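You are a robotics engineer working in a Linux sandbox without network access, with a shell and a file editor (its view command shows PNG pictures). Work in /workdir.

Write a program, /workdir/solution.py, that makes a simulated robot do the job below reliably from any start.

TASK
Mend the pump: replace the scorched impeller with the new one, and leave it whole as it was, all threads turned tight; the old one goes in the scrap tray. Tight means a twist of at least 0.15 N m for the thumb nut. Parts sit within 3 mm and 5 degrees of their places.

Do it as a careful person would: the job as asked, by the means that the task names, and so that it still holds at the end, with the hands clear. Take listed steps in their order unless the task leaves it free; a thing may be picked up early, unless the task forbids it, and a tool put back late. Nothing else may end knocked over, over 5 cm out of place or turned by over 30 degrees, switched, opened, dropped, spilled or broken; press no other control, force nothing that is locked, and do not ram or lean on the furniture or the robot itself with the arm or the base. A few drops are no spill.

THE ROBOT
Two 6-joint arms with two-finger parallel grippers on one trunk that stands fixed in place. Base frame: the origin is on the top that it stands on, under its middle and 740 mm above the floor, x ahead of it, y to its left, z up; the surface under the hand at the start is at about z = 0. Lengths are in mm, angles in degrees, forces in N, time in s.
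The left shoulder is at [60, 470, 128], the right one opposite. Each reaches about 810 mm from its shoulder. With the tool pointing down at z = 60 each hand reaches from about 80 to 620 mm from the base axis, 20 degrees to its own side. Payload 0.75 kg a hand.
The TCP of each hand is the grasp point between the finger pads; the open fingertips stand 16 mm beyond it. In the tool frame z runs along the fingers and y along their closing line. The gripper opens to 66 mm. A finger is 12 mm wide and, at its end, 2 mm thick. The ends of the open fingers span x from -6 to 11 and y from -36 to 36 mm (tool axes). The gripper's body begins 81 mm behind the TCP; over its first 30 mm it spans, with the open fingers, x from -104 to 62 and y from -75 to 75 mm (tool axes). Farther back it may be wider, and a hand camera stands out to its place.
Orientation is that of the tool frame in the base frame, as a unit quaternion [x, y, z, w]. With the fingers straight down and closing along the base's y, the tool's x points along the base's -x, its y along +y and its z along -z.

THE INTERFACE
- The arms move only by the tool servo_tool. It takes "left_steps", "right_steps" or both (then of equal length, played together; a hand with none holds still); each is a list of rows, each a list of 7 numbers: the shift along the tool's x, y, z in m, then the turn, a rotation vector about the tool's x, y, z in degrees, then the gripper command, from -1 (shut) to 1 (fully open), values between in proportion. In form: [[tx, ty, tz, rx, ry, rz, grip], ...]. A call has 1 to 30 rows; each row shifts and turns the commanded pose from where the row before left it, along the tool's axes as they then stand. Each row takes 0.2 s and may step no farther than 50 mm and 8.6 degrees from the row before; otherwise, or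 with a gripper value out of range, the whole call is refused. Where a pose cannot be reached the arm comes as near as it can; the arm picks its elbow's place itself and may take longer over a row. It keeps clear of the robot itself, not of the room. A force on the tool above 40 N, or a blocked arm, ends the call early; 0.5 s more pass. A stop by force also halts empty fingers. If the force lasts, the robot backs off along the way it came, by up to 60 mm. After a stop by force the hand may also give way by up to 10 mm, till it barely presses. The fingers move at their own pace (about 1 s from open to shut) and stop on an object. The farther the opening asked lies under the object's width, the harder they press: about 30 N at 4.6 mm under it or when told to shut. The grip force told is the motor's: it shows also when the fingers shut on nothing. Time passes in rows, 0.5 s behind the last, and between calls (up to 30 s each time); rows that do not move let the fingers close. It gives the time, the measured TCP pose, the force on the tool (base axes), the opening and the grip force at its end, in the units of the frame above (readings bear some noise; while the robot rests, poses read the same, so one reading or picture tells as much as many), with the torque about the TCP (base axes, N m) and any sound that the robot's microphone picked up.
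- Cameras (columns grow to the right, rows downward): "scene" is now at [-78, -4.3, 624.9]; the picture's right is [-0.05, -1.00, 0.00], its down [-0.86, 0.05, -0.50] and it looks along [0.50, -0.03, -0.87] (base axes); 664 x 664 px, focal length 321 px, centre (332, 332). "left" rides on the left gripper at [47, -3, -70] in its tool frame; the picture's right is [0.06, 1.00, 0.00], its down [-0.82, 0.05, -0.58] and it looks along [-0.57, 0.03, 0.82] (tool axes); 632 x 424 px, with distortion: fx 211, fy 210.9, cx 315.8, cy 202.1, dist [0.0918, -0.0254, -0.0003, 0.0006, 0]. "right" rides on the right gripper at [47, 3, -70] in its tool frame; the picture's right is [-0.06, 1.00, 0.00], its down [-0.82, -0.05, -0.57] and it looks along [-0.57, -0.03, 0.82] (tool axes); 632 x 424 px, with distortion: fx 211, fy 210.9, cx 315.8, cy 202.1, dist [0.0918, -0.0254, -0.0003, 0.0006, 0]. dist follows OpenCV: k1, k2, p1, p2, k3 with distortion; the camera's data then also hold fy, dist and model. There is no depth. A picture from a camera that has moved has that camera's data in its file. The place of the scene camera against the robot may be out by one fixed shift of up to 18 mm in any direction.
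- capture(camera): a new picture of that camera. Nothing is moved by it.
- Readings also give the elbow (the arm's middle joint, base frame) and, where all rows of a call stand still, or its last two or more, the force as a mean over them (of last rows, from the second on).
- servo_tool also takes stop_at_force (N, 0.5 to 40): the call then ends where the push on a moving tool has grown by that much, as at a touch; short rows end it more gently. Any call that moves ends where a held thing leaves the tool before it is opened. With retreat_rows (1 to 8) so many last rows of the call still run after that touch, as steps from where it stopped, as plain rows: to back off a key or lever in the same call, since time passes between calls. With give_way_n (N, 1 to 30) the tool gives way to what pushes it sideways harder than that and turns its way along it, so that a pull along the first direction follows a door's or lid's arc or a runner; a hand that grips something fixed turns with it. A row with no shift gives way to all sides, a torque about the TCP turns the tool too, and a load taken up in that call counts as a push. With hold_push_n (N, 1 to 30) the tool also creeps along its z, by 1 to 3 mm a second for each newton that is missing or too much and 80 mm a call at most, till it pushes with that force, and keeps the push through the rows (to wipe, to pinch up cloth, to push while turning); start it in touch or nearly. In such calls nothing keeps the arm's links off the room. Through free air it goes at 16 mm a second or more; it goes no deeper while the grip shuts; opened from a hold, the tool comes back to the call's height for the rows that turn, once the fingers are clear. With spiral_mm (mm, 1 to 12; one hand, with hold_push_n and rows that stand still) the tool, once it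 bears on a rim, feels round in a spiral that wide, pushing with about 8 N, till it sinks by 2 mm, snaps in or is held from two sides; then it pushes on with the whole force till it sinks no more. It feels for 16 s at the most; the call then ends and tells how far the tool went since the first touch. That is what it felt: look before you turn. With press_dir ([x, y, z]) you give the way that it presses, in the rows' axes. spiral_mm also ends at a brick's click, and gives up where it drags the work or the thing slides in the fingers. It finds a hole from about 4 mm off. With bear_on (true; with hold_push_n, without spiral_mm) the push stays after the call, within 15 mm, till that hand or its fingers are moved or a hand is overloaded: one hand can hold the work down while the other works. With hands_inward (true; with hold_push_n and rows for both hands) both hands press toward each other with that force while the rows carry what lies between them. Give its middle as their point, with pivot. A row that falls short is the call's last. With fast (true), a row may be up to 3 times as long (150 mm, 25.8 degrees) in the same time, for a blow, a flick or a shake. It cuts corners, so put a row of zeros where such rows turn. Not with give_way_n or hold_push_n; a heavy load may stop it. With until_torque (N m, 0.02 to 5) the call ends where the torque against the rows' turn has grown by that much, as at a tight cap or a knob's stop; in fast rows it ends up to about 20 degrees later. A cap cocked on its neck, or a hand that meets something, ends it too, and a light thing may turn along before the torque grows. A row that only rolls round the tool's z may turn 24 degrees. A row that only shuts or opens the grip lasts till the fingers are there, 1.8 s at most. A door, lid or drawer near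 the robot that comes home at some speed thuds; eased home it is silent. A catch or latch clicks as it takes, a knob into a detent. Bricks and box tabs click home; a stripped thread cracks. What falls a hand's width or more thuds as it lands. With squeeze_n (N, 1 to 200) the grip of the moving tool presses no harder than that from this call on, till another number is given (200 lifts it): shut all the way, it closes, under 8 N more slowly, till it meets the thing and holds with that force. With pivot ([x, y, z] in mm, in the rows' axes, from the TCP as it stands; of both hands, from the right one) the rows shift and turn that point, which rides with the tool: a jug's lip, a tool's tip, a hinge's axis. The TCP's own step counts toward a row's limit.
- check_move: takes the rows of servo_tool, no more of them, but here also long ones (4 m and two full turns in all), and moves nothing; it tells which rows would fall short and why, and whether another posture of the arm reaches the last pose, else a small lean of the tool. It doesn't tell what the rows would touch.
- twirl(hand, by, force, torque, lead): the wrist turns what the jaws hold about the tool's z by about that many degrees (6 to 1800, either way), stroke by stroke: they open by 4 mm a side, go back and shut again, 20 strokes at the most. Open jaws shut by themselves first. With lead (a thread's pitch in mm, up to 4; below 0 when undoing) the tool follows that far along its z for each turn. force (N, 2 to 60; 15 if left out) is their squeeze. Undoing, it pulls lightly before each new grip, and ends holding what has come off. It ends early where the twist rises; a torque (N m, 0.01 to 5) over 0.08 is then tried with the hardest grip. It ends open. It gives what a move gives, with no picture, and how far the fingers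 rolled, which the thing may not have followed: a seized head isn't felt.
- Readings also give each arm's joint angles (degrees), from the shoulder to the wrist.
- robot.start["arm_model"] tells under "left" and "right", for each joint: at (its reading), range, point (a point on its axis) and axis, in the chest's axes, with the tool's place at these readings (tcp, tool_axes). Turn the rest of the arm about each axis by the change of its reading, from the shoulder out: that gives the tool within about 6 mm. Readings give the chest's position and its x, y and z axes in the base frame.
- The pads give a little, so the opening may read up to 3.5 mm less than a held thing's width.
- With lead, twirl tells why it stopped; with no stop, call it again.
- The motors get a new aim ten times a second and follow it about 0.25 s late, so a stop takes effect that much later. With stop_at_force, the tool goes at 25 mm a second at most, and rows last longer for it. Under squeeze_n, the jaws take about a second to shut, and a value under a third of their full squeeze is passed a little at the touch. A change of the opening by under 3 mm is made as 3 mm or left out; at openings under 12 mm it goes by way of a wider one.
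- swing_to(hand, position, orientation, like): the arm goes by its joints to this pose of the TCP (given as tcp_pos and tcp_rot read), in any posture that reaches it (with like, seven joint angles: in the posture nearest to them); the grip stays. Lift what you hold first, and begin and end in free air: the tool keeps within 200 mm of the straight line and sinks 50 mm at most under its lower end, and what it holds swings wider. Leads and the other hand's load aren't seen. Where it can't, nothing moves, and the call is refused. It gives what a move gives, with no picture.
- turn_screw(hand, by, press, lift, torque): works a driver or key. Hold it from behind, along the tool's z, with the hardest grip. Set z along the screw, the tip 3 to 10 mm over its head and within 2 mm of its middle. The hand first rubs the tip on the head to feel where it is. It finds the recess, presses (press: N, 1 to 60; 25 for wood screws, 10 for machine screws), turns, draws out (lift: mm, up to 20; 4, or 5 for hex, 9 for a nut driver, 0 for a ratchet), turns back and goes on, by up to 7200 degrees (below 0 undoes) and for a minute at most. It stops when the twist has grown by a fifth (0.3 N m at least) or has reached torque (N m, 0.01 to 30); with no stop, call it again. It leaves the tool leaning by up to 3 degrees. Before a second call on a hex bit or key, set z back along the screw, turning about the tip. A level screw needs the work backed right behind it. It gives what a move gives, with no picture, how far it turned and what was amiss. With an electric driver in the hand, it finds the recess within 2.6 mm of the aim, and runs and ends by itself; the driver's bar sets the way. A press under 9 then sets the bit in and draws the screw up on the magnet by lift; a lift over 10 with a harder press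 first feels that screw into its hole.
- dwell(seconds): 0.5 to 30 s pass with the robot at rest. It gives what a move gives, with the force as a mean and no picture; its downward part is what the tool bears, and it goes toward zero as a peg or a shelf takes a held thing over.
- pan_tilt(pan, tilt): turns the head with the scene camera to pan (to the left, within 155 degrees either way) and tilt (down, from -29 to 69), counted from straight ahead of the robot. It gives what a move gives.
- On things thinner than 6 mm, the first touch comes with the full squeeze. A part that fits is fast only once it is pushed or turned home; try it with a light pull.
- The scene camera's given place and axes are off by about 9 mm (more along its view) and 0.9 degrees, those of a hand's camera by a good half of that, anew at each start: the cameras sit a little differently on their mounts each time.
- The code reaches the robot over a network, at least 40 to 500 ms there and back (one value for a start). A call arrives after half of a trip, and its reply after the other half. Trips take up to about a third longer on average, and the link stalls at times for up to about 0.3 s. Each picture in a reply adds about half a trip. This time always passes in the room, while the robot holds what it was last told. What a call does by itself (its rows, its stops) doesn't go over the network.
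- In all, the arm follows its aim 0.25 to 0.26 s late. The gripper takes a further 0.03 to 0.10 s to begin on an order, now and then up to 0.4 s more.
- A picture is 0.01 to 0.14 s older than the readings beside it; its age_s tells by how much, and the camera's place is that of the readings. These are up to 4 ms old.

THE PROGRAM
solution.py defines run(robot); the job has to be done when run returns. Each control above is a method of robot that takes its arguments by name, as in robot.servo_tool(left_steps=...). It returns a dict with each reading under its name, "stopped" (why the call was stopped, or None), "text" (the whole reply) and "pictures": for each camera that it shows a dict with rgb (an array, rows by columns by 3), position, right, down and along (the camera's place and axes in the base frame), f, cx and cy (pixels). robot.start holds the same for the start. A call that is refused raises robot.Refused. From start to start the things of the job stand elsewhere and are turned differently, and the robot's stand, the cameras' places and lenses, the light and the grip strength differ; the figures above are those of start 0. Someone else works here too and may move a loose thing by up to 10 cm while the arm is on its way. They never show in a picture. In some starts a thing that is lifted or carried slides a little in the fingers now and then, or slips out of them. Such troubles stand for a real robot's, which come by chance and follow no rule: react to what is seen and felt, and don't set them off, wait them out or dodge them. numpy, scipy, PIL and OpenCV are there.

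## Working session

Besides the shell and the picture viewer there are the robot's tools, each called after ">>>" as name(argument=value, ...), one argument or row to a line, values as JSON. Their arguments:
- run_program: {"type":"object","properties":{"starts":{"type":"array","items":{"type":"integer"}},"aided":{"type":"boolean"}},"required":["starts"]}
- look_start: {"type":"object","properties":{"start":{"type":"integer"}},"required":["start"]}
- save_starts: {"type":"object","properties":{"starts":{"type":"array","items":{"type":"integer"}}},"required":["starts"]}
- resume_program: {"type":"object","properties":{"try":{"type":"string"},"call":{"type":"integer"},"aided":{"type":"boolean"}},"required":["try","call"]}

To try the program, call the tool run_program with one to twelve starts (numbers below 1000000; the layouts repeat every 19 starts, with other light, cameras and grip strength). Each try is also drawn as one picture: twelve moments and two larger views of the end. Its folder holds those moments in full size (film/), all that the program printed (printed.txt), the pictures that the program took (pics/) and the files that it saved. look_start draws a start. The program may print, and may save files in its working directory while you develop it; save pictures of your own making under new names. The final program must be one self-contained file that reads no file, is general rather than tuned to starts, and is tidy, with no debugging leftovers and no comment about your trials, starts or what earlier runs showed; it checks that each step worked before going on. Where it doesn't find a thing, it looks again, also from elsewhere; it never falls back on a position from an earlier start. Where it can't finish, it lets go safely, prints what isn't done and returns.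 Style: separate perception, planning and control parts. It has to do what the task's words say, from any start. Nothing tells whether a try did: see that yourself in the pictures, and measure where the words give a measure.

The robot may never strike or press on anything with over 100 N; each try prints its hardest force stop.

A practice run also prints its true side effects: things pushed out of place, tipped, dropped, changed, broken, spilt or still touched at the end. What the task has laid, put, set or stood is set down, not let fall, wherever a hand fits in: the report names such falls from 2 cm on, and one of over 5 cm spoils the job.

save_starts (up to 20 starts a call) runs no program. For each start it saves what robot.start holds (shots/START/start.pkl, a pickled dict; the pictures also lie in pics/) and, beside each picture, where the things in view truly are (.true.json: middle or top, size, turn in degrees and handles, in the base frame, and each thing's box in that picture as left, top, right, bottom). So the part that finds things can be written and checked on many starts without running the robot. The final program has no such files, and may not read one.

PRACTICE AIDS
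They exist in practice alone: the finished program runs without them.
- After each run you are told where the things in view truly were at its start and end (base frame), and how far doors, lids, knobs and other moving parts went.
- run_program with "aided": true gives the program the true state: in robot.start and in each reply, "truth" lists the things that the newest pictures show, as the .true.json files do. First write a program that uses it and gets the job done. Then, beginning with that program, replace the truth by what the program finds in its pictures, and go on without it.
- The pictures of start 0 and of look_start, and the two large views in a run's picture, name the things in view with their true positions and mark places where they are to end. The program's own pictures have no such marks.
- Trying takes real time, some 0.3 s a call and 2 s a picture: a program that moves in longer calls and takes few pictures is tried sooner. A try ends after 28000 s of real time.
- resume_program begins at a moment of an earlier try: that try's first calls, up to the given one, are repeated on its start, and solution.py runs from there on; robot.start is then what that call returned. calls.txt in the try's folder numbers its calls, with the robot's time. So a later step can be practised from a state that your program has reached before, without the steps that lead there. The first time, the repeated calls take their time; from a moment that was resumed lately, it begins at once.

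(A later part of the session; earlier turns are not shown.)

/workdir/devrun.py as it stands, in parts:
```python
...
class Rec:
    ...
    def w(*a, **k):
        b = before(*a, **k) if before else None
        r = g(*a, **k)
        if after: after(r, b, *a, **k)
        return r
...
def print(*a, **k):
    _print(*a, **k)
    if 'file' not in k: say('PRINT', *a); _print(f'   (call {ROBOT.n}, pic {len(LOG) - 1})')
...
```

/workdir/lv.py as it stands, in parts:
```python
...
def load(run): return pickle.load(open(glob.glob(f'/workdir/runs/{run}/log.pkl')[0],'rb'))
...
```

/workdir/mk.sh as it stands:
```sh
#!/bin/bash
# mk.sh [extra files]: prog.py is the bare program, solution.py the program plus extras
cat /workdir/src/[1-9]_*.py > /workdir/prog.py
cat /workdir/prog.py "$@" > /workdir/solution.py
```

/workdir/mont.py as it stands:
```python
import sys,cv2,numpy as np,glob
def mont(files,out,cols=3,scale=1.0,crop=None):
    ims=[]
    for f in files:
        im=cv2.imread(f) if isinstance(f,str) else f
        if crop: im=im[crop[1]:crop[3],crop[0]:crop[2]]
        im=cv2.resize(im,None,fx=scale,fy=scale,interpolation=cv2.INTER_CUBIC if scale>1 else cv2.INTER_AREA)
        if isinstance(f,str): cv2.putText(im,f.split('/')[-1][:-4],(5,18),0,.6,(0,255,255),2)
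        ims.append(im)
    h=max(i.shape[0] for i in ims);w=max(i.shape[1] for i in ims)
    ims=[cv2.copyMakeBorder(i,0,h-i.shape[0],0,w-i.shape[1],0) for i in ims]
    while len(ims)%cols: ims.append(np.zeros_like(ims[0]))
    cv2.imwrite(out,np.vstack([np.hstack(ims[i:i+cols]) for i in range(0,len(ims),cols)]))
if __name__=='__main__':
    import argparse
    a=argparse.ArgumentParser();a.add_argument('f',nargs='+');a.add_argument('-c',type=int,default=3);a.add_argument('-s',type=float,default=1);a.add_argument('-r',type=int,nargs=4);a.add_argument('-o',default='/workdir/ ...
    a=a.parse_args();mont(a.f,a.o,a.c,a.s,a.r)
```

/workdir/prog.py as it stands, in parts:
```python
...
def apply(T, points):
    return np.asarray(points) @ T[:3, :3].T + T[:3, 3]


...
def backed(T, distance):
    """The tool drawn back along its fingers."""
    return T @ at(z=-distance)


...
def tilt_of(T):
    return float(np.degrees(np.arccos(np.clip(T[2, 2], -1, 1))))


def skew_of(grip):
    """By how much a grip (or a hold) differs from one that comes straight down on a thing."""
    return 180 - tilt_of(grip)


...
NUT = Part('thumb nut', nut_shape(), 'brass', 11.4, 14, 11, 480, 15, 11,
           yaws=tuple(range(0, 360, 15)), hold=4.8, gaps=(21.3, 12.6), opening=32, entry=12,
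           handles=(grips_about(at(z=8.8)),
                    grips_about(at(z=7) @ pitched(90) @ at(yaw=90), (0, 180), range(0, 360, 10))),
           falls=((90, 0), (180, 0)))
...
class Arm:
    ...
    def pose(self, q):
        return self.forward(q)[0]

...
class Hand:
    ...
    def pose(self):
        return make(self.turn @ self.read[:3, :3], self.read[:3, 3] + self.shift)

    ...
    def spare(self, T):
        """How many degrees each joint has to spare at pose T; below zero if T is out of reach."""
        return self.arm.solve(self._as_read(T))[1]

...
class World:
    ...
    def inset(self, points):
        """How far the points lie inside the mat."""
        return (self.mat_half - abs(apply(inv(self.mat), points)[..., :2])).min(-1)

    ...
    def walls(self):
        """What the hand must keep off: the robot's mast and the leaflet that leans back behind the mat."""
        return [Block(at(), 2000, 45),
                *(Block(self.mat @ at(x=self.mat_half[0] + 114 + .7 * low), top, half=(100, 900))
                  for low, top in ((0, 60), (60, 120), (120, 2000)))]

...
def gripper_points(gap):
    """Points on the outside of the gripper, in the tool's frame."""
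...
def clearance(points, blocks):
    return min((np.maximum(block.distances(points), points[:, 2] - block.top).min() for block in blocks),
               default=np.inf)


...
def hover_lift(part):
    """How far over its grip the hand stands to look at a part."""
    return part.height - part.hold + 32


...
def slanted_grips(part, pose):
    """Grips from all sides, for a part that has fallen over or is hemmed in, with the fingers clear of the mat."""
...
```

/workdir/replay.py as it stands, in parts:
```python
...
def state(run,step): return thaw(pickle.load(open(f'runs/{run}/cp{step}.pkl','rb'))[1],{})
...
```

```bash
cd /workdir && ./mk.sh && grep -n "INJECT\|PRINT\|SEARCH\|find \|track " runs/058_start116/trace.txt | tail -30; cat > t54.py <<'E'
from replay import *
b=state('058_start116',1); w=b.world
nut=w.nuts[0]; nut.seat=None
import lv
L=lv.load('058_start116')
f=[f for l in L for f in l['fits'] if f['name']=='thumb nut' or 'nut' in str(f['name'])]
nut.pose=f[-1]['pose']; print(nut.pose, tilt_of(nut.pose))
print('mat',w.mat[:3,3],w.mat_half,'inset',w.inset(nut.pose[:3,3]))
G=slanted_grips(NUT,nut.pose); print(len(G))
for h in b.hands:
    print(h.side, h.shift)
    for g in G:
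        T=nut.pose@g; pts=gripper_points(NUT.opening)
        print('  ',round(skew_of(g)), 'tool z',T[:3,2].round(2),'wall',round(clearance(apply(T,pts),w.walls())),round(clearance(apply(backed(T,hover_lift(NUT)),pts),w.walls())),'spare',h.spare(T).round(),h.spare(backed(T,hover_lift(NUT))).round())
E
python t54.py
```

```text
86:[56 t140 p21]     track thumb nut 0.9 64 [-0.22  0.21 -0.23  0.11 -0.06 -0.  ]
97:[68 t152 p22]     track thumb nut 0.94 45 [-0.25  0.05 -0.17  0.63 -0.19 -0.  ]
101:[69 t155 p22] INJECT ('drop', 1, 0.6) [ 368.63 -144.38  138.3 ]
104:[71 t158 p22] PRINT the thumb nut slipped out of the fingers; trying again
113:[78 t191 p23]     track thumb nut 0.31 21 [-5.08  0.81 -1.89  0.1  -0.11  0.01]
114:[78 t191 p23]     track thumb nut 0.29 22 [-0.21  0.99 -0.06  0.02  0.13  0.01]
115:[78 t191 p23]     find thumb nut 0.29 22 [ 335.59 -142.13   47.69 -127.72  126.74    0.16]
116:[78 t191 p23] SEARCH
132:[91 t219 p29]     find thumb nut 0.6 54 [ 334.47 -141.43   18.71    0.09   90.68   -0.1 ]
137:[93 t223 p30]     find thumb nut 0.49 38 [ 387.03 -161.28   14.35  122.94   -9.89 -130.09]
141:[95 t226 p31]     track thumb nut 0.73 51 [-0.14 -0.08  0.21 -0.15  0.3   0.  ]
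142:[95 t226 p31]     track thumb nut 0.65 62 [-0.05 -0.01  0.08 -0.15  0.19  0.  ]
143:[95 t226 p31]     find thumb nut 0.65 62 [ 354.52 -118.44   50.86   -0.04 -179.5     0.47]
148:[97 t230 p32]     find thumb nut 0.54 36 [ 388.28 -167.66   29.73  124.66   -9.63 -128.18]
152:[99 t234 p33]     find thumb nut 0 0 
157:[102 t243 p34]     find thumb nut 0.76 71 [505.55 -71.77  13.26 -10.68  91.72  26.16]
159:[102 t243 p34] SEARCH
168:[106 t259 p36]     track thumb nut 0 0 [0. 0. 0. 0. 0. 0.]
169:[106 t259 p36]     find thumb nut 0 0 
174:[109 t269 p37]     track thumb nut 0.8 74 [ 1.69 -1.86 -2.67  0.36 -0.81  0.48]
175:[109 t269 p37]     find thumb nut 0.82 75 [507.8  -74.15   9.93 -15.02  89.94  22.69]
181:[112 t280 p38]     track thumb nut 0 0 [0. 0. 0. 0. 0. 0.]
182:[112 t280 p38]     find thumb nut 0 0 
187:[115 t290 p39]     track thumb nut 0.78 73 [ 1.79 -3.63 -2.01  0.62 -1.28  1.75]
188:[115 t290 p39]     find thumb nut 0.75 70 [508.37 -75.94  10.72 -12.11  90.65  27.69]
195:[118 t300 p40]     track thumb nut 0 0 [0. 0. 0. 0. 0. 0.]
196:[118 t300 p40]     find thumb nut 0 0 
201:[121 t308 p41]     track thumb nut 0.77 62 [-2.07  2.02  0.52  2.68 -6.18 -0.45]
202:[121 t308 p41]     find thumb nut 1.0 25 [ 521.33  -44.77   29.13  115.96   25.49 -102.55]
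205:[121 t308 p41] PRINT GIVING UP the thumb nut is out of reach
[[  0.1   0.5  -0.9 521.3]
 [ -0.   -0.9  -0.5 -44.8]
 [ -1.    0.1  -0.1  29.1]
 [  0.    0.    0.    1. ]] 95.71065156137587
mat [ 342.8 -134.6   11. ] [156.8 355.5] inset -21.977995624639902
60
left [0. 0. 0.]
   150 tool z [-0.7 -0.4 -0.6] wall -92 -98 spare [-1. -1. -1. -1. -1. -1.] [-1. -1. -1. -1. -1. -1.]
   140 tool z [-0.6 -0.4 -0.7] wall -73 -97 spare [-1. -1. -1. -1. -1. -1.] [-1. -1. -1. -1. -1. -1.]
   130 tool z [-0.5 -0.3 -0.8] wall -50 -68 spare [-1. -1. -1. -1. -1. -1.] [-1. -1. -1. -1. -1. -1.]
   120 tool z [-0.3 -0.3 -0.9] wall -38 -36 spare [-1. -1. -1. -1. -1. -1.] [-1. -1. -1. -1. -1. -1.]
   110 tool z [-0.2 -0.2 -1. ] wall -25 -7 spare [-1. -1. -1. -1. -1. -1.] [-1. -1. -1. -1. -1. -1.]
   100 tool z [-0.  -0.1 -1. ] wall -19 3 spare [-1. -1. -1. -1. -1. -1.] [-1. -1. -1. -1. -1. -1.]
   90 tool z [ 0.1 -0.  -1. ] wall -17 5 spare [-1. -1. -1. -1. -1. -1.] [-1. -1. -1. -1. -1. -1.]
   80 tool z [ 0.3  0.1 -1. ] wall -16 5 spare [-1. -1. -1. -1. -1. -1.] [-1. -1. -1. -1. -1. -1.]
   70 tool z [ 0.4  0.1 -0.9] wall -16 5 spare [-1. -1. -1. -1. -1. -1.] [-1. -1. -1. -1. -1. -1.]
   60 tool z [ 0.5  0.2 -0.8] wall -16 7 spare [-1. -1. -1. -1. -1. -1.] [-1. -1. -1. -1. -1. -1.]
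   40 tool z [ 0.7  0.5 -0.6] wall -16 12 spare [-1. -1. -1. -1. -1. -1.] [-1. -1. -1. -1. -1. -1.]
   50 tool z [ 0.6  0.5 -0.7] wall -16 7 spare [-1. -1. -1. -1. -1. -1.] [-1. -1. -1. -1. -1. -1.]
   60 tool z [ 0.4  0.4 -0.8] wall -17 2 spare [-1. -1. -1. -1. -1. -1.] [-1. -1. -1. -1. -1. -1.]
   70 tool z [ 0.3  0.4 -0.9] wall -19 0 spare [-1. -1. -1. -1. -1. -1.] [-1. -1. -1. -1. -1. -1.]
   80 tool z [ 0.1  0.3 -0.9] wall -21 -10 spare [-1. -1. -1. -1. -1. -1.] [-1. -1. -1. -1. -1. -1.]
   90 tool z [-0.   0.2 -1. ] wall -34 -34 spare [-1. -1. -1. -1. -1. -1.] [-1. -1. -1. -1. -1. -1.]
   100 tool z [-0.1  0.1 -1. ] wall -57 -63 spare [-1. -1. -1. -1. -1. -1.] [-1. -1. -1. -1. -1. -1.]
   110 tool z [-0.3  0.  -0.9] wall -76 -88 spare [-1. -1. -1. -1. -1. -1.] [-1. -1. -1. -1. -1. -1.]
   120 tool z [-0.4 -0.1 -0.9] wall -90 -98 spare [-1. -1. -1. -1. -1. -1.] [-1. -1. -1. -1. -1. -1.]
   130 tool z [-0.6 -0.2 -0.8] wall -100 -97 spare [-1. -1. -1. -1. -1. -1.] [-1. -1. -1. -1. -1. -1.]
   40 tool z [ 0.7  0.4 -0.6] wall -15 16 spare [-1. -1. -1. -1. -1. -1.] [-1. -1. -1. -1. -1. -1.]
   50 tool z [ 0.7  0.3 -0.7] wall -16 11 spare [-1. -1. -1. -1. -1. -1.] [-1. -1. -1. -1. -1. -1.]
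   60 tool z [ 0.5  0.2 -0.8] wall -16 7 spare [-1. -1. -1. -1. -1. -1.] [-1. -1. -1. -1. -1. -1.]
   70 tool z [ 0.4  0.1 -0.9] wall -16 5 spare [-1. -1. -1. -1. -1. -1.] [-1. -1. -1. -1. -1. -1.]
   80 tool z [ 0.3  0.1 -1. ] wall -17 5 spare [-1. -1. -1. -1. -1. -1.] [-1. -1. -1. -1. -1. -1.]
   90 tool z [ 0.1 -0.  -1. ] wall -19 -14 spare [-1. -1. -1. -1. -1. -1.] [-1. -1. -1. -1. -1. -1.]
   100 tool z [-0.  -0.1 -1. ] wall -38 -39 spare [-1. -1. -1. -1. -1. -1.] [-1. -1. -1. -1. -1. -1.]
   110 tool z [-0.2 -0.2 -1. ] wall -61 -68 spare [-1. -1. -1. -1. -1. -1.] [-1. -1. -1. -1. -1. -1.]
   120 tool z [-0.3 -0.3 -0.9] wall -79 -92 spare [-1. -1. -1. -1. -1. -1.] [-1. -1. -1. -1. -1. -1.]
   130 tool z [-0.5 -0.3 -0.8] wall -93 -99 spare [-1. -1. -1. -1. -1. -1.] [-1. -1. -1. -1. -1. -1.]
   150 tool z [-0.8 -0.3 -0.6] wall -100 -98 spare [-1. -1. -1. -1. -1. -1.] [-1. -1. -1. -1. -1. -1.]
   140 tool z [-0.7 -0.2 -0.7] wall -88 -100 spare [-1. -1. -1. -1. -1. -1.] [-1. -1. -1. -1. -1. -1.]
   130 tool z [-0.6 -0.2 -0.8] wall -69 -92 spare [-1. -1. -1. -1. -1. -1.] [-1. -1. -1. -1. -1. -1.]
   120 tool z [-0.4 -0.1 -0.9] wall -45 -63 spare [-1. -1. -1. -1. -1. -1.] [-1. -1. -1. -1. -1. -1.]
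   110 tool z [-0.3  0.  -0.9] wall -28 -30 spare [-1. -1. -1. -1. -1. -1.] [-1. -1. -1. -1. -1. -1.]
   100 tool z [-0.1  0.1 -1. ] wall -23 -9 spare [-1. -1. -1. -1. -1. -1.] [-1. -1. -1. -1. -1. -1.]
   90 tool z [-0.   0.2 -1. ] wall -22 1 spare [-1. -1. -1. -1. -1. -1.] [-1. -1. -1. -1. -1. -1.]
   80 tool z [ 0.1  0.3 -0.9] wall -20 0 spare [-1. -1. -1. -1. -1. -1.] [-1. -1. -1. -1. -1. -1.]
   70 tool z [ 0.3  0.4 -0.9] wall -18 0 spare [-1. -1. -1. -1. -1. -1.] [-1. -1. -1. -1. -1. -1.]
   60 tool z [ 0.4  0.4 -0.8] wall -16 2 spare [-1. -1. -1. -1. -1. -1.] [-1. -1. -1. -1. -1. -1.]
   90 tool z [ 0.1 -0.  -1. ] wall -24 6 spare [-1. -1. -1. -1. -1. -1.] [-1. -1. -1. -1. -1. -1.]
   90 tool z [ 0.2 -0.2 -1. ] wall -23 4 spare [-1. -1. -1. -1. -1. -1.] [-1. -1. -1. -1. -1. -1.]
   90 tool z [ 0.3 -0.3 -0.9] wall -23 1 spare [126.   6.  22. 175.  51.   8.] [126.  16.  34. 175.  49.   8.]
   90 tool z [ 0.4 -0.5 -0.8] wall -22 -2 spare [127.  18.  49. 171.  27.  11.] [127.  26.  58. 171.  26.  12.]
   90 tool z [-0.4  0.7 -0.6] wall -49 -48 spare [-1. -1. -1. -1. -1. -1.] [-1. -1. -1. -1. -1. -1.]
   90 tool z [-0.3  0.7 -0.7] wall -36 -32 spare [-1. -1. -1. -1. -1. -1.] [-1. -1. -1. -1. -1. -1.]
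   90 tool z [-0.2  0.5 -0.8] wall -27 -23 spare [-1. -1. -1. -1. -1. -1.] [-1. -1. -1. -1. -1. -1.]
   90 tool z [-0.1  0.4 -0.9] wall -25 -13 spare [-1. -1. -1. -1. -1. -1.] [-1. -1. -1. -1. -1. -1.]
   90 tool z [-0.1  0.3 -1. ] wall -25 -6 spare [-1. -1. -1. -1. -1. -1.] [-1. -1. -1. -1. -1. -1.]
   90 tool z [ 0.   0.1 -1. ] wall -24 1 spare [-1. -1. -1. -1. -1. -1.] [-1. -1. -1. -1. -1. -1.]
   90 tool z [ 0.1 -0.  -1. ] wall -24 6 spare [-1. -1. -1. -1. -1. -1.] [-1. -1. -1. -1. -1. -1.]
   90 tool z [ 0.   0.1 -1. ] wall -25 -2 spare [-1. -1. -1. -1. -1. -1.] [-1. -1. -1. -1. -1. -1.]
   90 tool z [-0.1  0.3 -1. ] wall -25 -12 spare [-1. -1. -1. -1. -1. -1.] [-1. -1. -1. -1. -1. -1.]
   90 tool z [-0.1  0.4 -0.9] wall -40 -28 spare [-1. -1. -1. -1. -1. -1.] [-1. -1. -1. -1. -1. -1.]
   90 tool z [-0.2  0.5 -0.8] wall -64 -41 spare [-1. -1. -1. -1. -1. -1.] [-1. -1. -1. -1. -1. -1.]
   90 tool z [ 0.5 -0.7 -0.6] wall -21 -2 spare [129.  24.  71. 126.  -4. 114.] [129.  33.  81. 113.  -5. 100.]
   90 tool z [ 0.4 -0.6 -0.7] wall -21 -2 spare [128.  22.  61. 163.  10. 150.] [128.  31.  71. 161.   8. 149.]
   90 tool z [ 0.4 -0.5 -0.8] wall -21 -2 spare [127.  17.  46. 172.  29. 159.] [127.  25.  55. 171.  28. 159.]
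   90 tool z [ 0.3 -0.3 -0.9] wall -22 1 spare [-1. -1. -1. -1. -1. -1.] [126.  13.  28. 175.  53. 162.]
   90 tool z [ 0.2 -0.2 -1. ] wall -24 4 spare [-1. -1. -1. -1. -1. -1.] [-1. -1. -1. -1. -1. -1.]
right [-0.   0.  -1.3]
   150 tool z [-0.7 -0.4 -0.6] wall -92 -98 spare [-1. -1. -1. -1. -1. -1.] [-1. -1. -1. -1. -1. -1.]
   140 tool z [-0.6 -0.4 -0.7] wall -73 -97 spare [-1. -1. -1. -1. -1. -1.] [-1. -1. -1. -1. -1. -1.]
   130 tool z [-0.5 -0.3 -0.8] wall -50 -68 spare [-1. -1. -1. -1. -1. -1.] [-1. -1. -1. -1. -1. -1.]
   120 tool z [-0.3 -0.3 -0.9] wall -38 -36 spare [-1. -1. -1. -1. -1. -1.] [-1. -1. -1. -1. -1. -1.]
   110 tool z [-0.2 -0.2 -1. ] wall -25 -7 spare [-1. -1. -1. -1. -1. -1.] [-1. -1. -1. -1. -1. -1.]
   100 tool z [-0.  -0.1 -1. ] wall -19 3 spare [-1. -1. -1. -1. -1. -1.] [-1. -1. -1. -1. -1. -1.]
   90 tool z [ 0.1 -0.  -1. ] wall -17 5 spare [-1. -1. -1. -1. -1. -1.] [-1. -1. -1. -1. -1. -1.]
   80 tool z [ 0.3  0.1 -1. ] wall -16 5 spare [129.  20.  46. 166.  54.  15.] [128.  24.  46. 166.  53.  15.]
   70 tool z [ 0.4  0.1 -0.9] wall -16 5 spare [128.  27.  63. 160.  36.  21.] [127.  33.  66. 160.  38.  21.]
   60 tool z [ 0.5  0.2 -0.8] wall -16 7 spare [127.  32.  75. 148.  20.  32.] [126.  39.  80. 148.  22.  33.]
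   40 tool z [ 0.7  0.5 -0.6] wall -16 12 spare [130.  37.  82.  51.  -6.  33.] [129.  44.  73.  49.  -5.  30.]
   50 tool z [ 0.6  0.5 -0.7] wall -16 7 spare [131.  36.  87. 157.  -4. 139.] [131.  44.  81. 156.  -4. 138.]
   60 tool z [ 0.4  0.4 -0.8] wall -17 2 spare [132.  34.  78. 174.  12. 159.] [133.  41.  84. 174.  13. 159.]
   70 tool z [ 0.3  0.4 -0.9] wall -19 0 spare [134.  29.  66. 169.  29. 163.] [134.  35.  70. 169.  31. 163.]
   80 tool z [ 0.1  0.3 -0.9] wall -21 -10 spare [135.  22.  50. 167.  48. 165.] [135.  27.  52. 167.  51. 165.]
   90 tool z [-0.   0.2 -1. ] wall -34 -34 spare [135.   6.  18. 165.  37. 163.] [-1. -1. -1. -1. -1. -1.]
   100 tool z [-0.1  0.1 -1. ] wall -57 -63 spare [-1. -1. -1. -1. -1. -1.] [-1. -1. -1. -1. -1. -1.]
   110 tool z [-0.3  0.  -0.9] wall -76 -88 spare [-1. -1. -1. -1. -1. -1.] [-1. -1. -1. -1. -1. -1.]
   120 tool z [-0.4 -0.1 -0.9] wall -90 -98 spare [-1. -1. -1. -1. -1. -1.] [-1. -1. -1. -1. -1. -1.]
   130 tool z [-0.6 -0.2 -0.8] wall -100 -97 spare [-1. -1. -1. -1. -1. -1.] [-1. -1. -1. -1. -1. -1.]
   40 tool z [ 0.7  0.4 -0.6] wall -15 16 spare [125.  35.  85.  84.   6.  74.] [123.  42.  77.  83.   7.  72.]
   50 tool z [ 0.7  0.3 -0.7] wall -16 11 spare [126.  34.  83. 126.   9. 116.] [125.  41.  86. 126.  10. 115.]
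   60 tool z [ 0.5  0.2 -0.8] wall -16 7 spare [127.  31.  73. 149.  21. 139.] [126.  38.  78. 149.  23. 138.]
   70 tool z [ 0.4  0.1 -0.9] wall -16 5 spare [128.  26.  60. 160.  37. 150.] [127.  32.  63. 160.  40. 149.]
   80 tool z [ 0.3  0.1 -1. ] wall -17 5 spare [129.  17.  41. 166.  55. 155.] [129.  22.  42. 166.  51. 155.]
   90 tool z [ 0.1 -0.  -1. ] wall -19 -14 spare [-1. -1. -1. -1. -1. -1.] [-1. -1. -1. -1. -1. -1.]
   100 tool z [-0.  -0.1 -1. ] wall -38 -39 spare [-1. -1. -1. -1. -1. -1.] [-1. -1. -1. -1. -1. -1.]
   110 tool z [-0.2 -0.2 -1. ] wall -61 -68 spare [-1. -1. -1. -1. -1. -1.] [-1. -1. -1. -1. -1. -1.]
   120 tool z [-0.3 -0.3 -0.9] wall -79 -92 spare [-1. -1. -1. -1. -1. -1.] [-1. -1. -1. -1. -1. -1.]
   130 tool z [-0.5 -0.3 -0.8] wall -93 -99 spare [-1. -1. -1. -1. -1. -1.] [-1. -1. -1. -1. -1. -1.]
   150 tool z [-0.8 -0.3 -0.6] wall -100 -98 spare [-1. -1. -1. -1. -1. -1.] [-1. -1. -1. -1. -1. -1.]
   140 tool z [-0.7 -0.2 -0.7] wall -88 -100 spare [-1. -1. -1. -1. -1. -1.] [-1. -1. -1. -1. -1. -1.]
   130 tool z [-0.6 -0.2 -0.8] wall -69 -92 spare [-1. -1. -1. -1. -1. -1.] [-1. -1. -1. -1. -1. -1.]
   120 tool z [-0.4 -0.1 -0.9] wall -45 -63 spare [-1. -1. -1. -1. -1. -1.] [-1. -1. -1. -1. -1. -1.]
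   110 tool z [-0.3  0.  -0.9] wall -28 -30 spare [-1. -1. -1. -1. -1. -1.] [-1. -1. -1. -1. -1. -1.]
   100 tool z [-0.1  0.1 -1. ] wall -23 -9 spare [-1. -1. -1. -1. -1. -1.] [-1. -1. -1. -1. -1. -1.]
   90 tool z [-0.   0.2 -1. ] wall -22 1 spare [135.  11.  29. 165.  43.   6.] [136.  13.  24. 165.  37.   6.]
   80 tool z [ 0.1  0.3 -0.9] wall -20 0 spare [134.  23.  54. 167.  46.   5.] [135.  29.  55. 167.  49.   5.]
   70 tool z [ 0.3  0.4 -0.9] wall -18 0 spare [133.  30.  69. 169.  27.   7.] [134.  37.  73. 169.  30.   7.]
   60 tool z [ 0.4  0.4 -0.8] wall -16 2 spare [132.  34.  80. 174.  10.  12.] [132.  41.  86. 174.  12.  12.]
   90 tool z [ 0.1 -0.  -1. ] wall -24 6 spare [-1. -1. -1. -1. -1. -1.] [-1. -1. -1. -1. -1. -1.]
   90 tool z [ 0.2 -0.2 -1. ] wall -23 4 spare [-1. -1. -1. -1. -1. -1.] [-1. -1. -1. -1. -1. -1.]
   90 tool z [ 0.3 -0.3 -0.9] wall -23 1 spare [-1. -1. -1. -1. -1. -1.] [-1. -1. -1. -1. -1. -1.]
   90 tool z [ 0.4 -0.5 -0.8] wall -22 -2 spare [-1. -1. -1. -1. -1. -1.] [-1. -1. -1. -1. -1. -1.]
   90 tool z [-0.4  0.7 -0.6] wall -49 -48 spare [148.   7.  37. 118.  44.  70.] [152.   9.  35. 119.  40.  71.]
   90 tool z [-0.3  0.7 -0.7] wall -36 -32 spare [146.  10.  37. 128.  47.  75.] [149.  12.  36. 129.  43.  76.]
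   90 tool z [-0.2  0.5 -0.8] wall -27 -23 spare [143.  12.  36. 139.  48.  81.] [146.  14.  35. 139.  43.  82.]
   90 tool z [-0.1  0.4 -0.9] wall -25 -13 spare [140.  12.  33. 150.  46.  88.] [142.  15.  31. 150.  42.  88.]
   90 tool z [-0.1  0.3 -1. ] wall -25 -6 spare [137.  10.  26. 160.  42.  94.] [138.  11.  22. 160.  36.  95.]
   90 tool z [ 0.   0.1 -1. ] wall -24 1 spare [-1. -1. -1. -1. -1. -1.] [-1. -1. -1. -1. -1. -1.]
   90 tool z [ 0.1 -0.  -1. ] wall -24 6 spare [-1. -1. -1. -1. -1. -1.] [-1. -1. -1. -1. -1. -1.]
   90 tool z [ 0.   0.1 -1. ] wall -25 -2 spare [134.   3.  11. 170.  33.  72.] [-1. -1. -1. -1. -1. -1.]
   90 tool z [-0.1  0.3 -1. ] wall -25 -12 spare [137.  10.  28. 160.  43.  77.] [138.  12.  24. 160.  37.  76.]
   90 tool z [-0.1  0.4 -0.9] wall -40 -28 spare [141.  12.  33. 149.  47.  83.] [142.  15.  32. 150.  42.  83.]
   90 tool z [-0.2  0.5 -0.8] wall -64 -41 spare [144.  12.  36. 139.  48.  89.] [146.  14.  35. 139.  43.  89.]
   90 tool z [ 0.5 -0.7 -0.6] wall -21 -2 spare [-1. -1. -1. -1. -1. -1.] [-1. -1. -1. -1. -1. -1.]
   90 tool z [ 0.4 -0.6 -0.7] wall -21 -2 spare [-1. -1. -1. -1. -1. -1.] [-1. -1. -1. -1. -1. -1.]
   90 tool z [ 0.4 -0.5 -0.8] wall -21 -2 spare [-1. -1. -1. -1. -1. -1.] [-1. -1. -1. -1. -1. -1.]
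   90 tool z [ 0.3 -0.3 -0.9] wall -22 1 spare [-1. -1. -1. -1. -1. -1.] [-1. -1. -1. -1. -1. -1.]
   90 tool z [ 0.2 -0.2 -1. ] wall -24 4 spare [-1. -1. -1. -1. -1. -1.] [-1. -1. -1. -1. -1. -1.]
```

```bash
cd /workdir && cat src/2_models.py
```

```text
# ============================================================================= models of the things

class Shape:
    """A rigid thing: convex solids, which hide what lies behind them, and the edges to look for.

    Of a solid, the edges named are looked for: t for top, b for bottom, s for a cylinder's sides
    and o for its outline, which runs along the top on the far side and along the bottom on the near side.
    """

    def __init__(self):
        self.cylinders, self.prisms, self.hulls, self.flanks = [], [], [], []
        self.points, self.tangents, self.backs = np.zeros((3, 0, 3))

    def _add_edges(self, points, tangents, backs):
        """An edge counts only for an eye on the side that its back points to."""
        self.points = np.vstack([self.points, points])
        self.tangents = np.vstack([self.tangents, tangents])
        self.backs = np.vstack([self.backs, backs])

    def _add_rim(self, points, tangents, drop):
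        """A counter-clockwise edge, or the outline of a wall that drops from it."""
        inward = np.cross([0, 0, drop], tangents)
        self._add_edges(points, tangents, inward)
        if drop:
            self._add_edges(points - [0, 0, drop], tangents, -inward)

    def ring(self, centre, radius, n, span=(0, 360), drop=0):
        spokes = circle(1, n, span)
        self._add_rim(centre + radius * spokes, np.cross([0, 0, 1], spokes), drop)

    def sole(self, xy, radius, n):
        """A ring on the underside, which counts only from below."""
        spokes = circle(1, n)
        self._add_edges([*xy, 0] + radius * spokes, np.cross([0, 0, 1], spokes), np.tile([0, 0, -1], (n, 1)))

    def line(self, a, b, n, drop=0):
        way = np.subtract(b, a)
        self._add_rim(a + np.outer((np.arange(n) + .5) / n, way), np.tile(unit(way), (n, 1)), drop)

    def cylinder(self, xy, radius, z0, z1, edges='', n=20, n_side=6):
        self.cylinders.append((inv(at(*xy)), radius, z0, z1))
        self.hulls.append(np.vstack([circle(radius, 16) + [*xy, z] for z in (z0, z1)]))
        for edge, z, drop in (('t', z1, 0), ('b', z0, 0), ('o', z1, z1 - z0)):
            if edge in edges:
                self.ring([*xy, z], radius, n, drop=drop)
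        if 's' in edges:
            self.flanks.append((at(*xy), radius, np.linspace(z0, z1, n_side + 2)[1:-1]))

    def prism(self, corners, z0, z1, edges='', n=20):
        """The corners run counter-clockwise."""
        a = np.array(corners, float)
        b = np.roll(a, -1, 0)
        normals = unit(np.cross(np.column_stack([b - a, np.zeros(len(a))]), [0, 0, 1]))
        self.prisms.append((np.vstack([normals, [0, 0, 1], [0, 0, -1]]),
                            np.r_[(normals[:, :2] * a).sum(1), z1, -z0]))
        self.hulls.append(np.array([[*p, z] for p in a for z in (z0, z1)]))
        if 't' in edges:
            for p, q in zip(a, b):
                self.line([*p, z1], [*q, z1], n)

    def join(self, other, T, edges=True):
        R = T[:3, :3]
        self.cylinders += [(F @ inv(T), *size) for F, *size in other.cylinders]
        self.prisms += [(N @ R.T, d + N @ R.T @ T[:3, 3]) for N, d in other.prisms]
        self.hulls += [apply(T, hull) for hull in other.hulls]
        if edges:
            self.flanks += [(T @ F, *size) for F, *size in other.flanks]
            self._add_edges(apply(T, other.points), other.tangents @ R.T, other.backs @ R.T)
        return self

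    def hides(self, points, eye, skin=.25):
        """Which of the points lie behind a solid, seen from the eye."""
        hidden = np.zeros(len(points), bool)
        for F, radius, z0, z1 in self.cylinders:
            p = apply(F, points)
            d = apply(F, eye) - p + 1e-9
            a, b = (d[:, :2] ** 2).sum(1), (p[:, :2] * d[:, :2]).sum(1)
            square = b * b - a * ((p[:, :2] ** 2).sum(1) - (radius - skin) ** 2)
            root = np.sqrt(np.maximum(square, 0))
            s0, s1 = (z0 + skin - p[:, 2]) / d[:, 2], (z1 - skin - p[:, 2]) / d[:, 2]
            enter = np.maximum(np.maximum((-b - root) / a, np.minimum(s0, s1)), 0)
            leave = np.minimum(np.minimum((-b + root) / a, np.maximum(s0, s1)), 1)
            hidden |= (square > 0) & (enter < leave)
        for N, d in self.prisms:
            rate = (eye - points) @ N.T + 1e-9
            s = (d - skin - points @ N.T) / rate
            enter = np.maximum(np.where(rate < 0, s, 0).max(1), 0)
            hidden |= enter < np.minimum(np.where(rate > 0, s, 1).min(1), 1)
        return hidden

    def edges(self, eye):
        """Points and tangents of the edges in sight from the eye."""
        counted = ((eye - self.points) * self.backs).sum(1) >= 0
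        points, tangents = [self.points[counted]], [self.tangents[counted]]
        for F, radius, heights in self.flanks:
            x, y, _ = apply(inv(F), eye)
            spread = np.arccos(radius / max(np.hypot(x, y), radius))
            for a in np.arctan2(y, x) + np.array([spread, -spread]):
                points.append(apply(F, [[radius * np.cos(a), radius * np.sin(a), z] for z in heights]))
                tangents.append(np.tile(F[:3, 2], (len(heights), 1)))
        points, tangents = np.vstack(points), np.vstack(tangents)
        seen = ~self.hides(points, eye)
        return points[seen], tangents[seen]


MAT_Z = 11.             # the top of the green mat, on which everything stands
TIP = 16.               # the fingertips lie this far beyond the TCP
PAD = np.array([3.5, 0, TIP - 4.5])     # between the ends of the pads, in the tool's frame
STUD_ANGLES = (0, 115, -115)
STUDS = [48 * np.array([np.cos(a), np.sin(a)]) for a in np.radians(STUD_ANGLES)]
STUD_TOP = 123.
THREAD_LENGTH = 4.8     # a nut this far over its seat is off the thread


def motor_shape():
    """The motor on its plate. The origin lies on the table, under the shaft."""
    s, thickness, lobe, body = Shape(), 6, 8.8, 35.9
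    s.prism(rectangle(0, 0, 54.5, 69.35), MAT_Z, 24.4, 't', n=24)
    s.prism(rectangle(0, 0, 24, 30), 20, 55)
    s.prism(rectangle(0, -44, 20, 16), 20, 58)
    corners = []
    for i in range(3):
        a, b, c = (STUDS[k % 3] for k in (i - 1, i, i + 1))
        normals = [unit([d[1], -d[0]]) for d in (b - a, c - b)]
        first, last = (np.degrees(np.arctan2(n[1], n[0])) for n in normals)
        s.ring([*b, 85], lobe, 8, (first, first + (last - first) % 360), thickness)
        for stretch in ((0, .22), (.78, 1)):
            s.line(*([*(b + (c - b) * t + lobe * normals[1]), 85] for t in stretch), 7, thickness)
        s.ring([0, 0, 85], body, 9, (last - 18, last + 18), thickness)
        corners += [b + lobe * n for n in (normals[0], unit(sum(normals)), normals[1])]
        s.cylinder(b, 2.44, 85, 119, 's', n_side=10)
        s.cylinder(b, 1.47, 119, STUD_TOP, 't', n=8)
    s.prism(corners, 85 - thickness, 85)
    s.cylinder([0, 0], body, 85 - thickness, 85)
    s.cylinder([0, 0], 27.75, 85, 88.26, 't', n=44)
    return s


def housing_shape():
    s = Shape()
    for stud, angle in zip(STUDS, STUD_ANGLES):
        s.cylinder(stud, 7.56, 0, 26.2, 'ts')
        s.ring([*stud, 26.2], 3.08, 12)
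        s.sole(stud, 7.56, 20)
        s.prism(apply(at(yaw=angle), np.pad(rectangle(36, 0, 6, 2), ((0, 0), (0, 1))))[:, :2], 0, 24)
    s.cylinder([0, 0], 32.6, 0, 3, 'b', n=60)
    s.sole([0, 0], 28.3, 50)
    s.cylinder([0, 0], 31, 3, 26.4, 'ts', n=60)
    s.cylinder([0, 0], 12.77, 26, 51, 's')
    s.cylinder([0, 0], 12.98, 51, 56.24, 't', n=36)
    s.ring([0, 0, 56.24], 9.83, 30)
    outlet = Shape()
    outlet.cylinder([0, 0], 9.49, 26, 62, 's', n_side=14)
    outlet.cylinder([0, 0], 10, 62, 68)
    return s.join(outlet, make(rot([0, -np.pi / 2, 0]), [0, 0, 12.75]))


def nut_shape():
    s = Shape()
    s.cylinder([0, 0], 11.37, 4.3, 14, 'tbs', n=36, n_side=3)
    s.cylinder([0, 0], 7, 0, 4.3, 'bs', n=22, n_side=2)
    for z in (0, 14):
        s.ring([0, 0, z], 2.7, 12)
    return s


def impeller_shape():
    s, vane = Shape(), Shape()
    s.cylinder([0, 0], 22.03, 0, 2.5, 'o', n=48)
    s.sole([0, 0], 22.03, 48)
    s.sole([0, 0], 3.2, 12)
    s.cylinder([0, 0], 7.4, 0, 15.8, 't', n=24)
    s.cylinder([0, 0], 6.31, 0, 17, 't')
    vane.prism(rectangle(13.72, 0, 7.72, 1.2), 0, 11.9)
    for y in (-1.2, 1.2):
        vane.line([8, y, 11.9], [20.5, y, 11.9], 6)
    for yaw in range(0, 360, 90):
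        s.join(vane, at(yaw=yaw))
    return s


def tray_shape():
    s = Shape()
    for k in (1, -1):
        s.line([-50, 47.5 * k, 28], [50, 47.5 * k, 28], 20)
        s.line([60 * k, -38, 28], [60 * k, 38, 28], 16)
    s.hulls.append(np.array([[*p, 28] for p in rectangle(0, 0, 60, 47.5)]))
    return s


def finger_shape(gap):
    """The fingers as the hand camera sees them, in the tool's frame."""
    s = Shape()
    corners = np.array([[8.42, 2.06, TIP], [8.42, -.1, TIP], [-1.34, -.1, TIP],
                        [-17.82, 4.56, -30], [13.76, 13.14, -10]]) + [0, gap / 2, 0]
    for side in (1, -1):
        c = corners * [1, side, 1]
        s.line(c[1], c[2], 6)
        s.line(c[0], c[4], 20)
        s.line(c[2], c[3], 30)
        s.hulls.append(c)
    return s


def grips_about(middle, yaws=range(0, 360, 15), pitches=(*range(-150, 151, 10), 180)):
    """Poses of the tool with the middle between the ends of its pads. At a pitch of 180 it comes from above."""
    return [middle @ at(yaw=yaw) @ pitched(pitch) @ at(*-PAD) for yaw in yaws for pitch in pitches]


def lug_grips(stud, angle):
    """Grips on a lug of the housing, from outside."""
    lug, pitches = at(*stud, 13, angle), np.arange(0, 131, 10)
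    return grips_about(lug, [0], -pitches) + grips_about(lug, [180], pitches)


@dataclass(frozen=True, eq=False)
class Part:
    """A kind of loose thing. Its frame lies in the middle of its foot, z up."""
    name: str
    shape: Shape
    colour: str
    radius: float
    height: float
    middle: float           # the height of what the cameras mostly see of it
    area: float             # of what they see, in square mm
    symmetry: int           # it looks the same after a turn by this angle
    plumb: float            # a measured lean below this angle is put down to noise
    yaws: tuple = ()        # of the tool, when it grips the part from above
    fuss: float = 0         # how much it matters that the tool has the first of these
    hold: float = 0         # the height of the fingertips in that grip
    handles: tuple = ()     # for each place where it can be gripped at a slant, those grips
    hub: tuple = ()         # grips on its hub, for which the fingers need no room around it
    gaps: tuple = ()        # the gaps at which the fingers stop on it, the usual one first
    opening: float = 0      # their gap around it
    entry: float = 0        # it first meets the pump this far over its seat
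    falls: tuple = ()       # the tilts at which it may lie after a fall, each with a turn about its axis

    @property
    def centre(self):
        return np.array([0, 0, self.middle])

    @property
    def hull(self):
        return np.vstack(self.shape.hulls)

    def laid(self, T, level=MAT_Z):
        """T raised or lowered till the part lies on the level."""
        return raised(T, level - apply(T, self.hull)[:, 2].min())

    def stood(self, T):
        """T made upright about the part's centre."""
        return at(*(apply(T, self.centre) - self.centre), yaw_of(T))


NUT = Part('thumb nut', nut_shape(), 'brass', 11.4, 14, 11, 480, 15, 11,
           yaws=tuple(range(0, 360, 15)), hold=4.8, gaps=(21.3, 12.6), opening=32, entry=12,
           handles=(grips_about(at(z=8.8)),
                    grips_about(at(z=7) @ pitched(90) @ at(yaw=90), (0, 180), range(0, 360, 10))),
           falls=((90, 0), (180, 0)))
NUT_FLIP = at(z=18.3) @ pitched(180)    # turns a nut over, leaving its knurled part in place
HOUSING = Part('housing', housing_shape(), 'white', 62, 56, 26, 4500, 360, 0,
               yaws=(0, 25, -25), fuss=400, hold=30, gaps=(23.8, 13.4), opening=42, entry=38,
               handles=(grips_about(at(z=38), pitches=(*range(110, 151, 10), 180, *range(210, 251, 10))),
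                        *map(lug_grips, STUDS, STUD_ANGLES)),
               falls=((180, 0), *((tilt, way * spin) for way in (1, -1)
                                  for tilt, spin in ((141, 142), (145, 112), (124, 57), (90, 57), (90, 133)))))
NEW_IMPELLER, OLD_IMPELLER = (
    Part(name, impeller_shape(), colour, 22, 17, 6, 1500, 90, 5,
         yaws=(0, 90, 180, 270), fuss=300, hold=1.5, gaps=(42.3, 14.5), opening=52, entry=14,
         handles=(grips_about(at(z=5.5)),), hub=grips_about(at(z=16), range(45, 360, 90), [180]),
         falls=((92, 0), (122, 45), (153, 45), (162, 0), (180, 0)))
    for name, colour in (('new impeller', 'blue'), ('scorched impeller', 'brown')))
TRAY = Part('scrap tray', tray_shape(), 'red', 70, 28, 20, 11400, 180, 20)
TRAY_FLOOR = 4.

MOTOR = motor_shape()
MOTOR_CENTRE = np.array([0, 0, 100.])
IMPELLER_SEAT, HOUSING_SEAT = at(z=89.3), at(z=85)
NUT_SEATS = [at(*stud, 111, angle) for stud, angle in zip(STUDS, STUD_ANGLES)]
```

```bash
cd /workdir && sed -n 150,215p runs/058_start116/trace.txt | cut -c1-190; python lv.py 058_start116 34 35 36 37 38 41 -c 3 -s 1
```

```text
[97 t230 p32] REST
[98 t234 p32]   follow 6 r tip [ 304.02 -284.04   94.31] F[2.  2.5 0.2] gap 31.9 err [0.83 0.52 2.91] j [ 37.  -5. 119.   1.  66.  38.]
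[99 t234 p33]     find thumb nut 0 0 
[99 t234 p33] ENGAGE
[99 t234 p33] REST
[100 t237 p33]   follow 9 r tip [ 268.78 -389.21  231.8 ] F[-0.4  0.  -2. ] gap 31.9 err [-1.38  0.69  1.8 ] j [ 21. -25. 111.   1.  95.  23.]
[101 t243 p33]   follow 22 l tip [422.86  17.64  83.3 ] F[-2.5  3.4 -1.1] gap 65.7 err [ 0.45  1.81 -8.1 ] j [ 52.  60.  17.  -1. 104.   7.]
[102 t243 p34]     find thumb nut 0.76 71 [505.55 -71.77  13.26 -10.68  91.72  26.16]
[102 t243 p34]     colour 0.5
[102 t243 p34] SEARCH
[102 t243 p34] REST
[103 t254 p34]   follow 22 l tip [268.85 388.53 231.6 ] F[-0.2 -0.1 -1.3] gap 65.7 err [-1.37 -1.35  1.6 ] j [ 22. -27. 112.  -0.  92.  21.]
[103 t254 p34] REST
[104 t254 p35] ENGAGE
[104 t254 p35] REST
[104 t254 p35] ENGAGE
[104 t254 p35] REST
[105 t259 p35]   follow 17 r tip [ 422.47 -136.47   87.09] F[-4.3 -4.6 -1. ] gap 31.9 err [-0.2  -1.83 -4.31] j [42. 30. 70.  1. 81. 44.]
[106 t259 p36]     track thumb nut 0 0 [0. 0. 0. 0. 0. 0.]
[106 t259 p36]     find thumb nut 0 0 
[106 t259 p36] ENGAGE
[106 t259 p36] REST
[107 t264 p36]   follow 17 r tip [ 268.85 -388.69  231.59] F[-0.1 -0.7 -1.6] gap 31.9 err [-1.33  1.19  1.59] j [ 21. -25. 111.   1.  95.  23.]
[108 t269 p36]   follow 22 l tip [423.76  18.65  83.71] F[-3.4  3.1 -1.2] gap 65.7 err [ 1.38  2.86 -7.69] j [ 52.  59.  18.  -1. 103.   6.]
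[109 t269 p37]     track thumb nut 0.8 74 [ 1.69 -1.86 -2.67  0.36 -0.81  0.48]
[109 t269 p37]     find thumb nut 0.82 75 [507.8  -74.15   9.93 -15.02  89.94  22.69]
[109 t269 p37]     colour 0.53
[109 t269 p37] ENGAGE
[109 t269 p37] REST
[110 t276 p37]   follow 22 l tip [269.62 388.59 234.52] F[-0.1 -0.4 -2.6] gap 65.7 err [-0.67 -1.27  4.52] j [ 22. -27. 112.  -0.  93.  21.]
[111 t280 p37]   follow 14 r tip [ 301.84 -135.09  156.1 ] F[-2.4 -3.  -1.3] gap 31.9 err [-0.88 -0.28 -3.14] j [54. 12. 85.  1. 84. 11.]
[112 t280 p38]     track thumb nut 0 0 [0. 0. 0. 0. 0. 0.]
[112 t280 p38]     find thumb nut 0 0 
[112 t280 p38] ENGAGE
[112 t280 p38] REST
[113 t285 p38]   follow 15 r tip [ 269.46 -390.09  232.9 ] F[ 0.1 -0.4 -1.8] gap 31.9 err [-0.71 -0.11  2.9 ] j [ 21. -25. 110.   1.  95.  23.]
[114 t290 p38]   follow 21 l tip [304.43  17.09  84.49] F[-2.2  5.8 -0.8] gap 65.7 err [ 1.96  1.51 -6.91] j [62. 34. 64. -1. 82. 18.]
[115 t290 p39]     track thumb nut 0.78 73 [ 1.79 -3.63 -2.01  0.62 -1.28  1.75]
[115 t290 p39]     find thumb nut 0.75 70 [508.37 -75.94  10.72 -12.11  90.65  27.69]
[115 t290 p39]     colour 0.32
[115 t290 p39]     colour 0.32
[115 t290 p39] ENGAGE
[115 t290 p39] REST
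[116 t296 p39]   follow 21 l tip [268.72 388.59 233.18] F[-0.3  0.2 -2.2] gap 65.7 err [-1.44 -1.25  3.18] j [ 21. -27. 112.   0.  93.  22.]
[117 t300 p39]   follow 12 r tip [ 422.93 -284.49   89.4 ] F[-3.1 -1.9 -1. ] gap 31.9 err [-0.08 -0.02 -2.  ] j [27. 14. 96.  1. 71. 28.]
[118 t300 p40]     track thumb nut 0 0 [0. 0. 0. 0. 0. 0.]
[118 t300 p40]     find thumb nut 0 0 
[118 t300 p40] ENGAGE
[118 t300 p40] REST
[119 t304 p40]   follow 12 r tip [ 269.71 -390.3   232.4 ] F[ 0.4 -0.2 -2.3] gap 31.9 err [-0.43 -0.39  2.39] j [ 20. -25. 110.   1.  95.  22.]
[120 t308 p40]   follow 16 l tip [423.15 167.14  87.5 ] F[-1.7  2.9 -1.3] gap 65.7 err [ 1.07  1.5  -3.9 ] j [40. 25. 79. -1. 76. 41.]
[121 t308 p41]     track thumb nut 0.77 62 [-2.07  2.02  0.52  2.68 -6.18 -0.45]
[121 t308 p41]     find thumb nut 1.0 25 [ 521.33  -44.77   29.13  115.96   25.49 -102.55]
[121 t308 p41]     colour 0.05
[121 t308 p41]     colour 0.53
[121 t308 p41] PRINT GIVING UP the thumb nut is out of reach
[121 t308 p41] Traceback (most recent call last):
  File "solution.py", line 2264, in run
    repair.attempt(*step[1:], tries=TRIES)
    ~~~~~~~~~~~~~~^^^^^^^^^^^^^^^^^^^^^^^^
  File "solution.py", line 2289, in attempt
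    return _attempt(self, step, *a, **k)
  File "solution.py", line 1896, in attempt
    return step(*arguments)
  File "solution.py", line 1979, in take_off_nut
    self.put_aside(nut)
```

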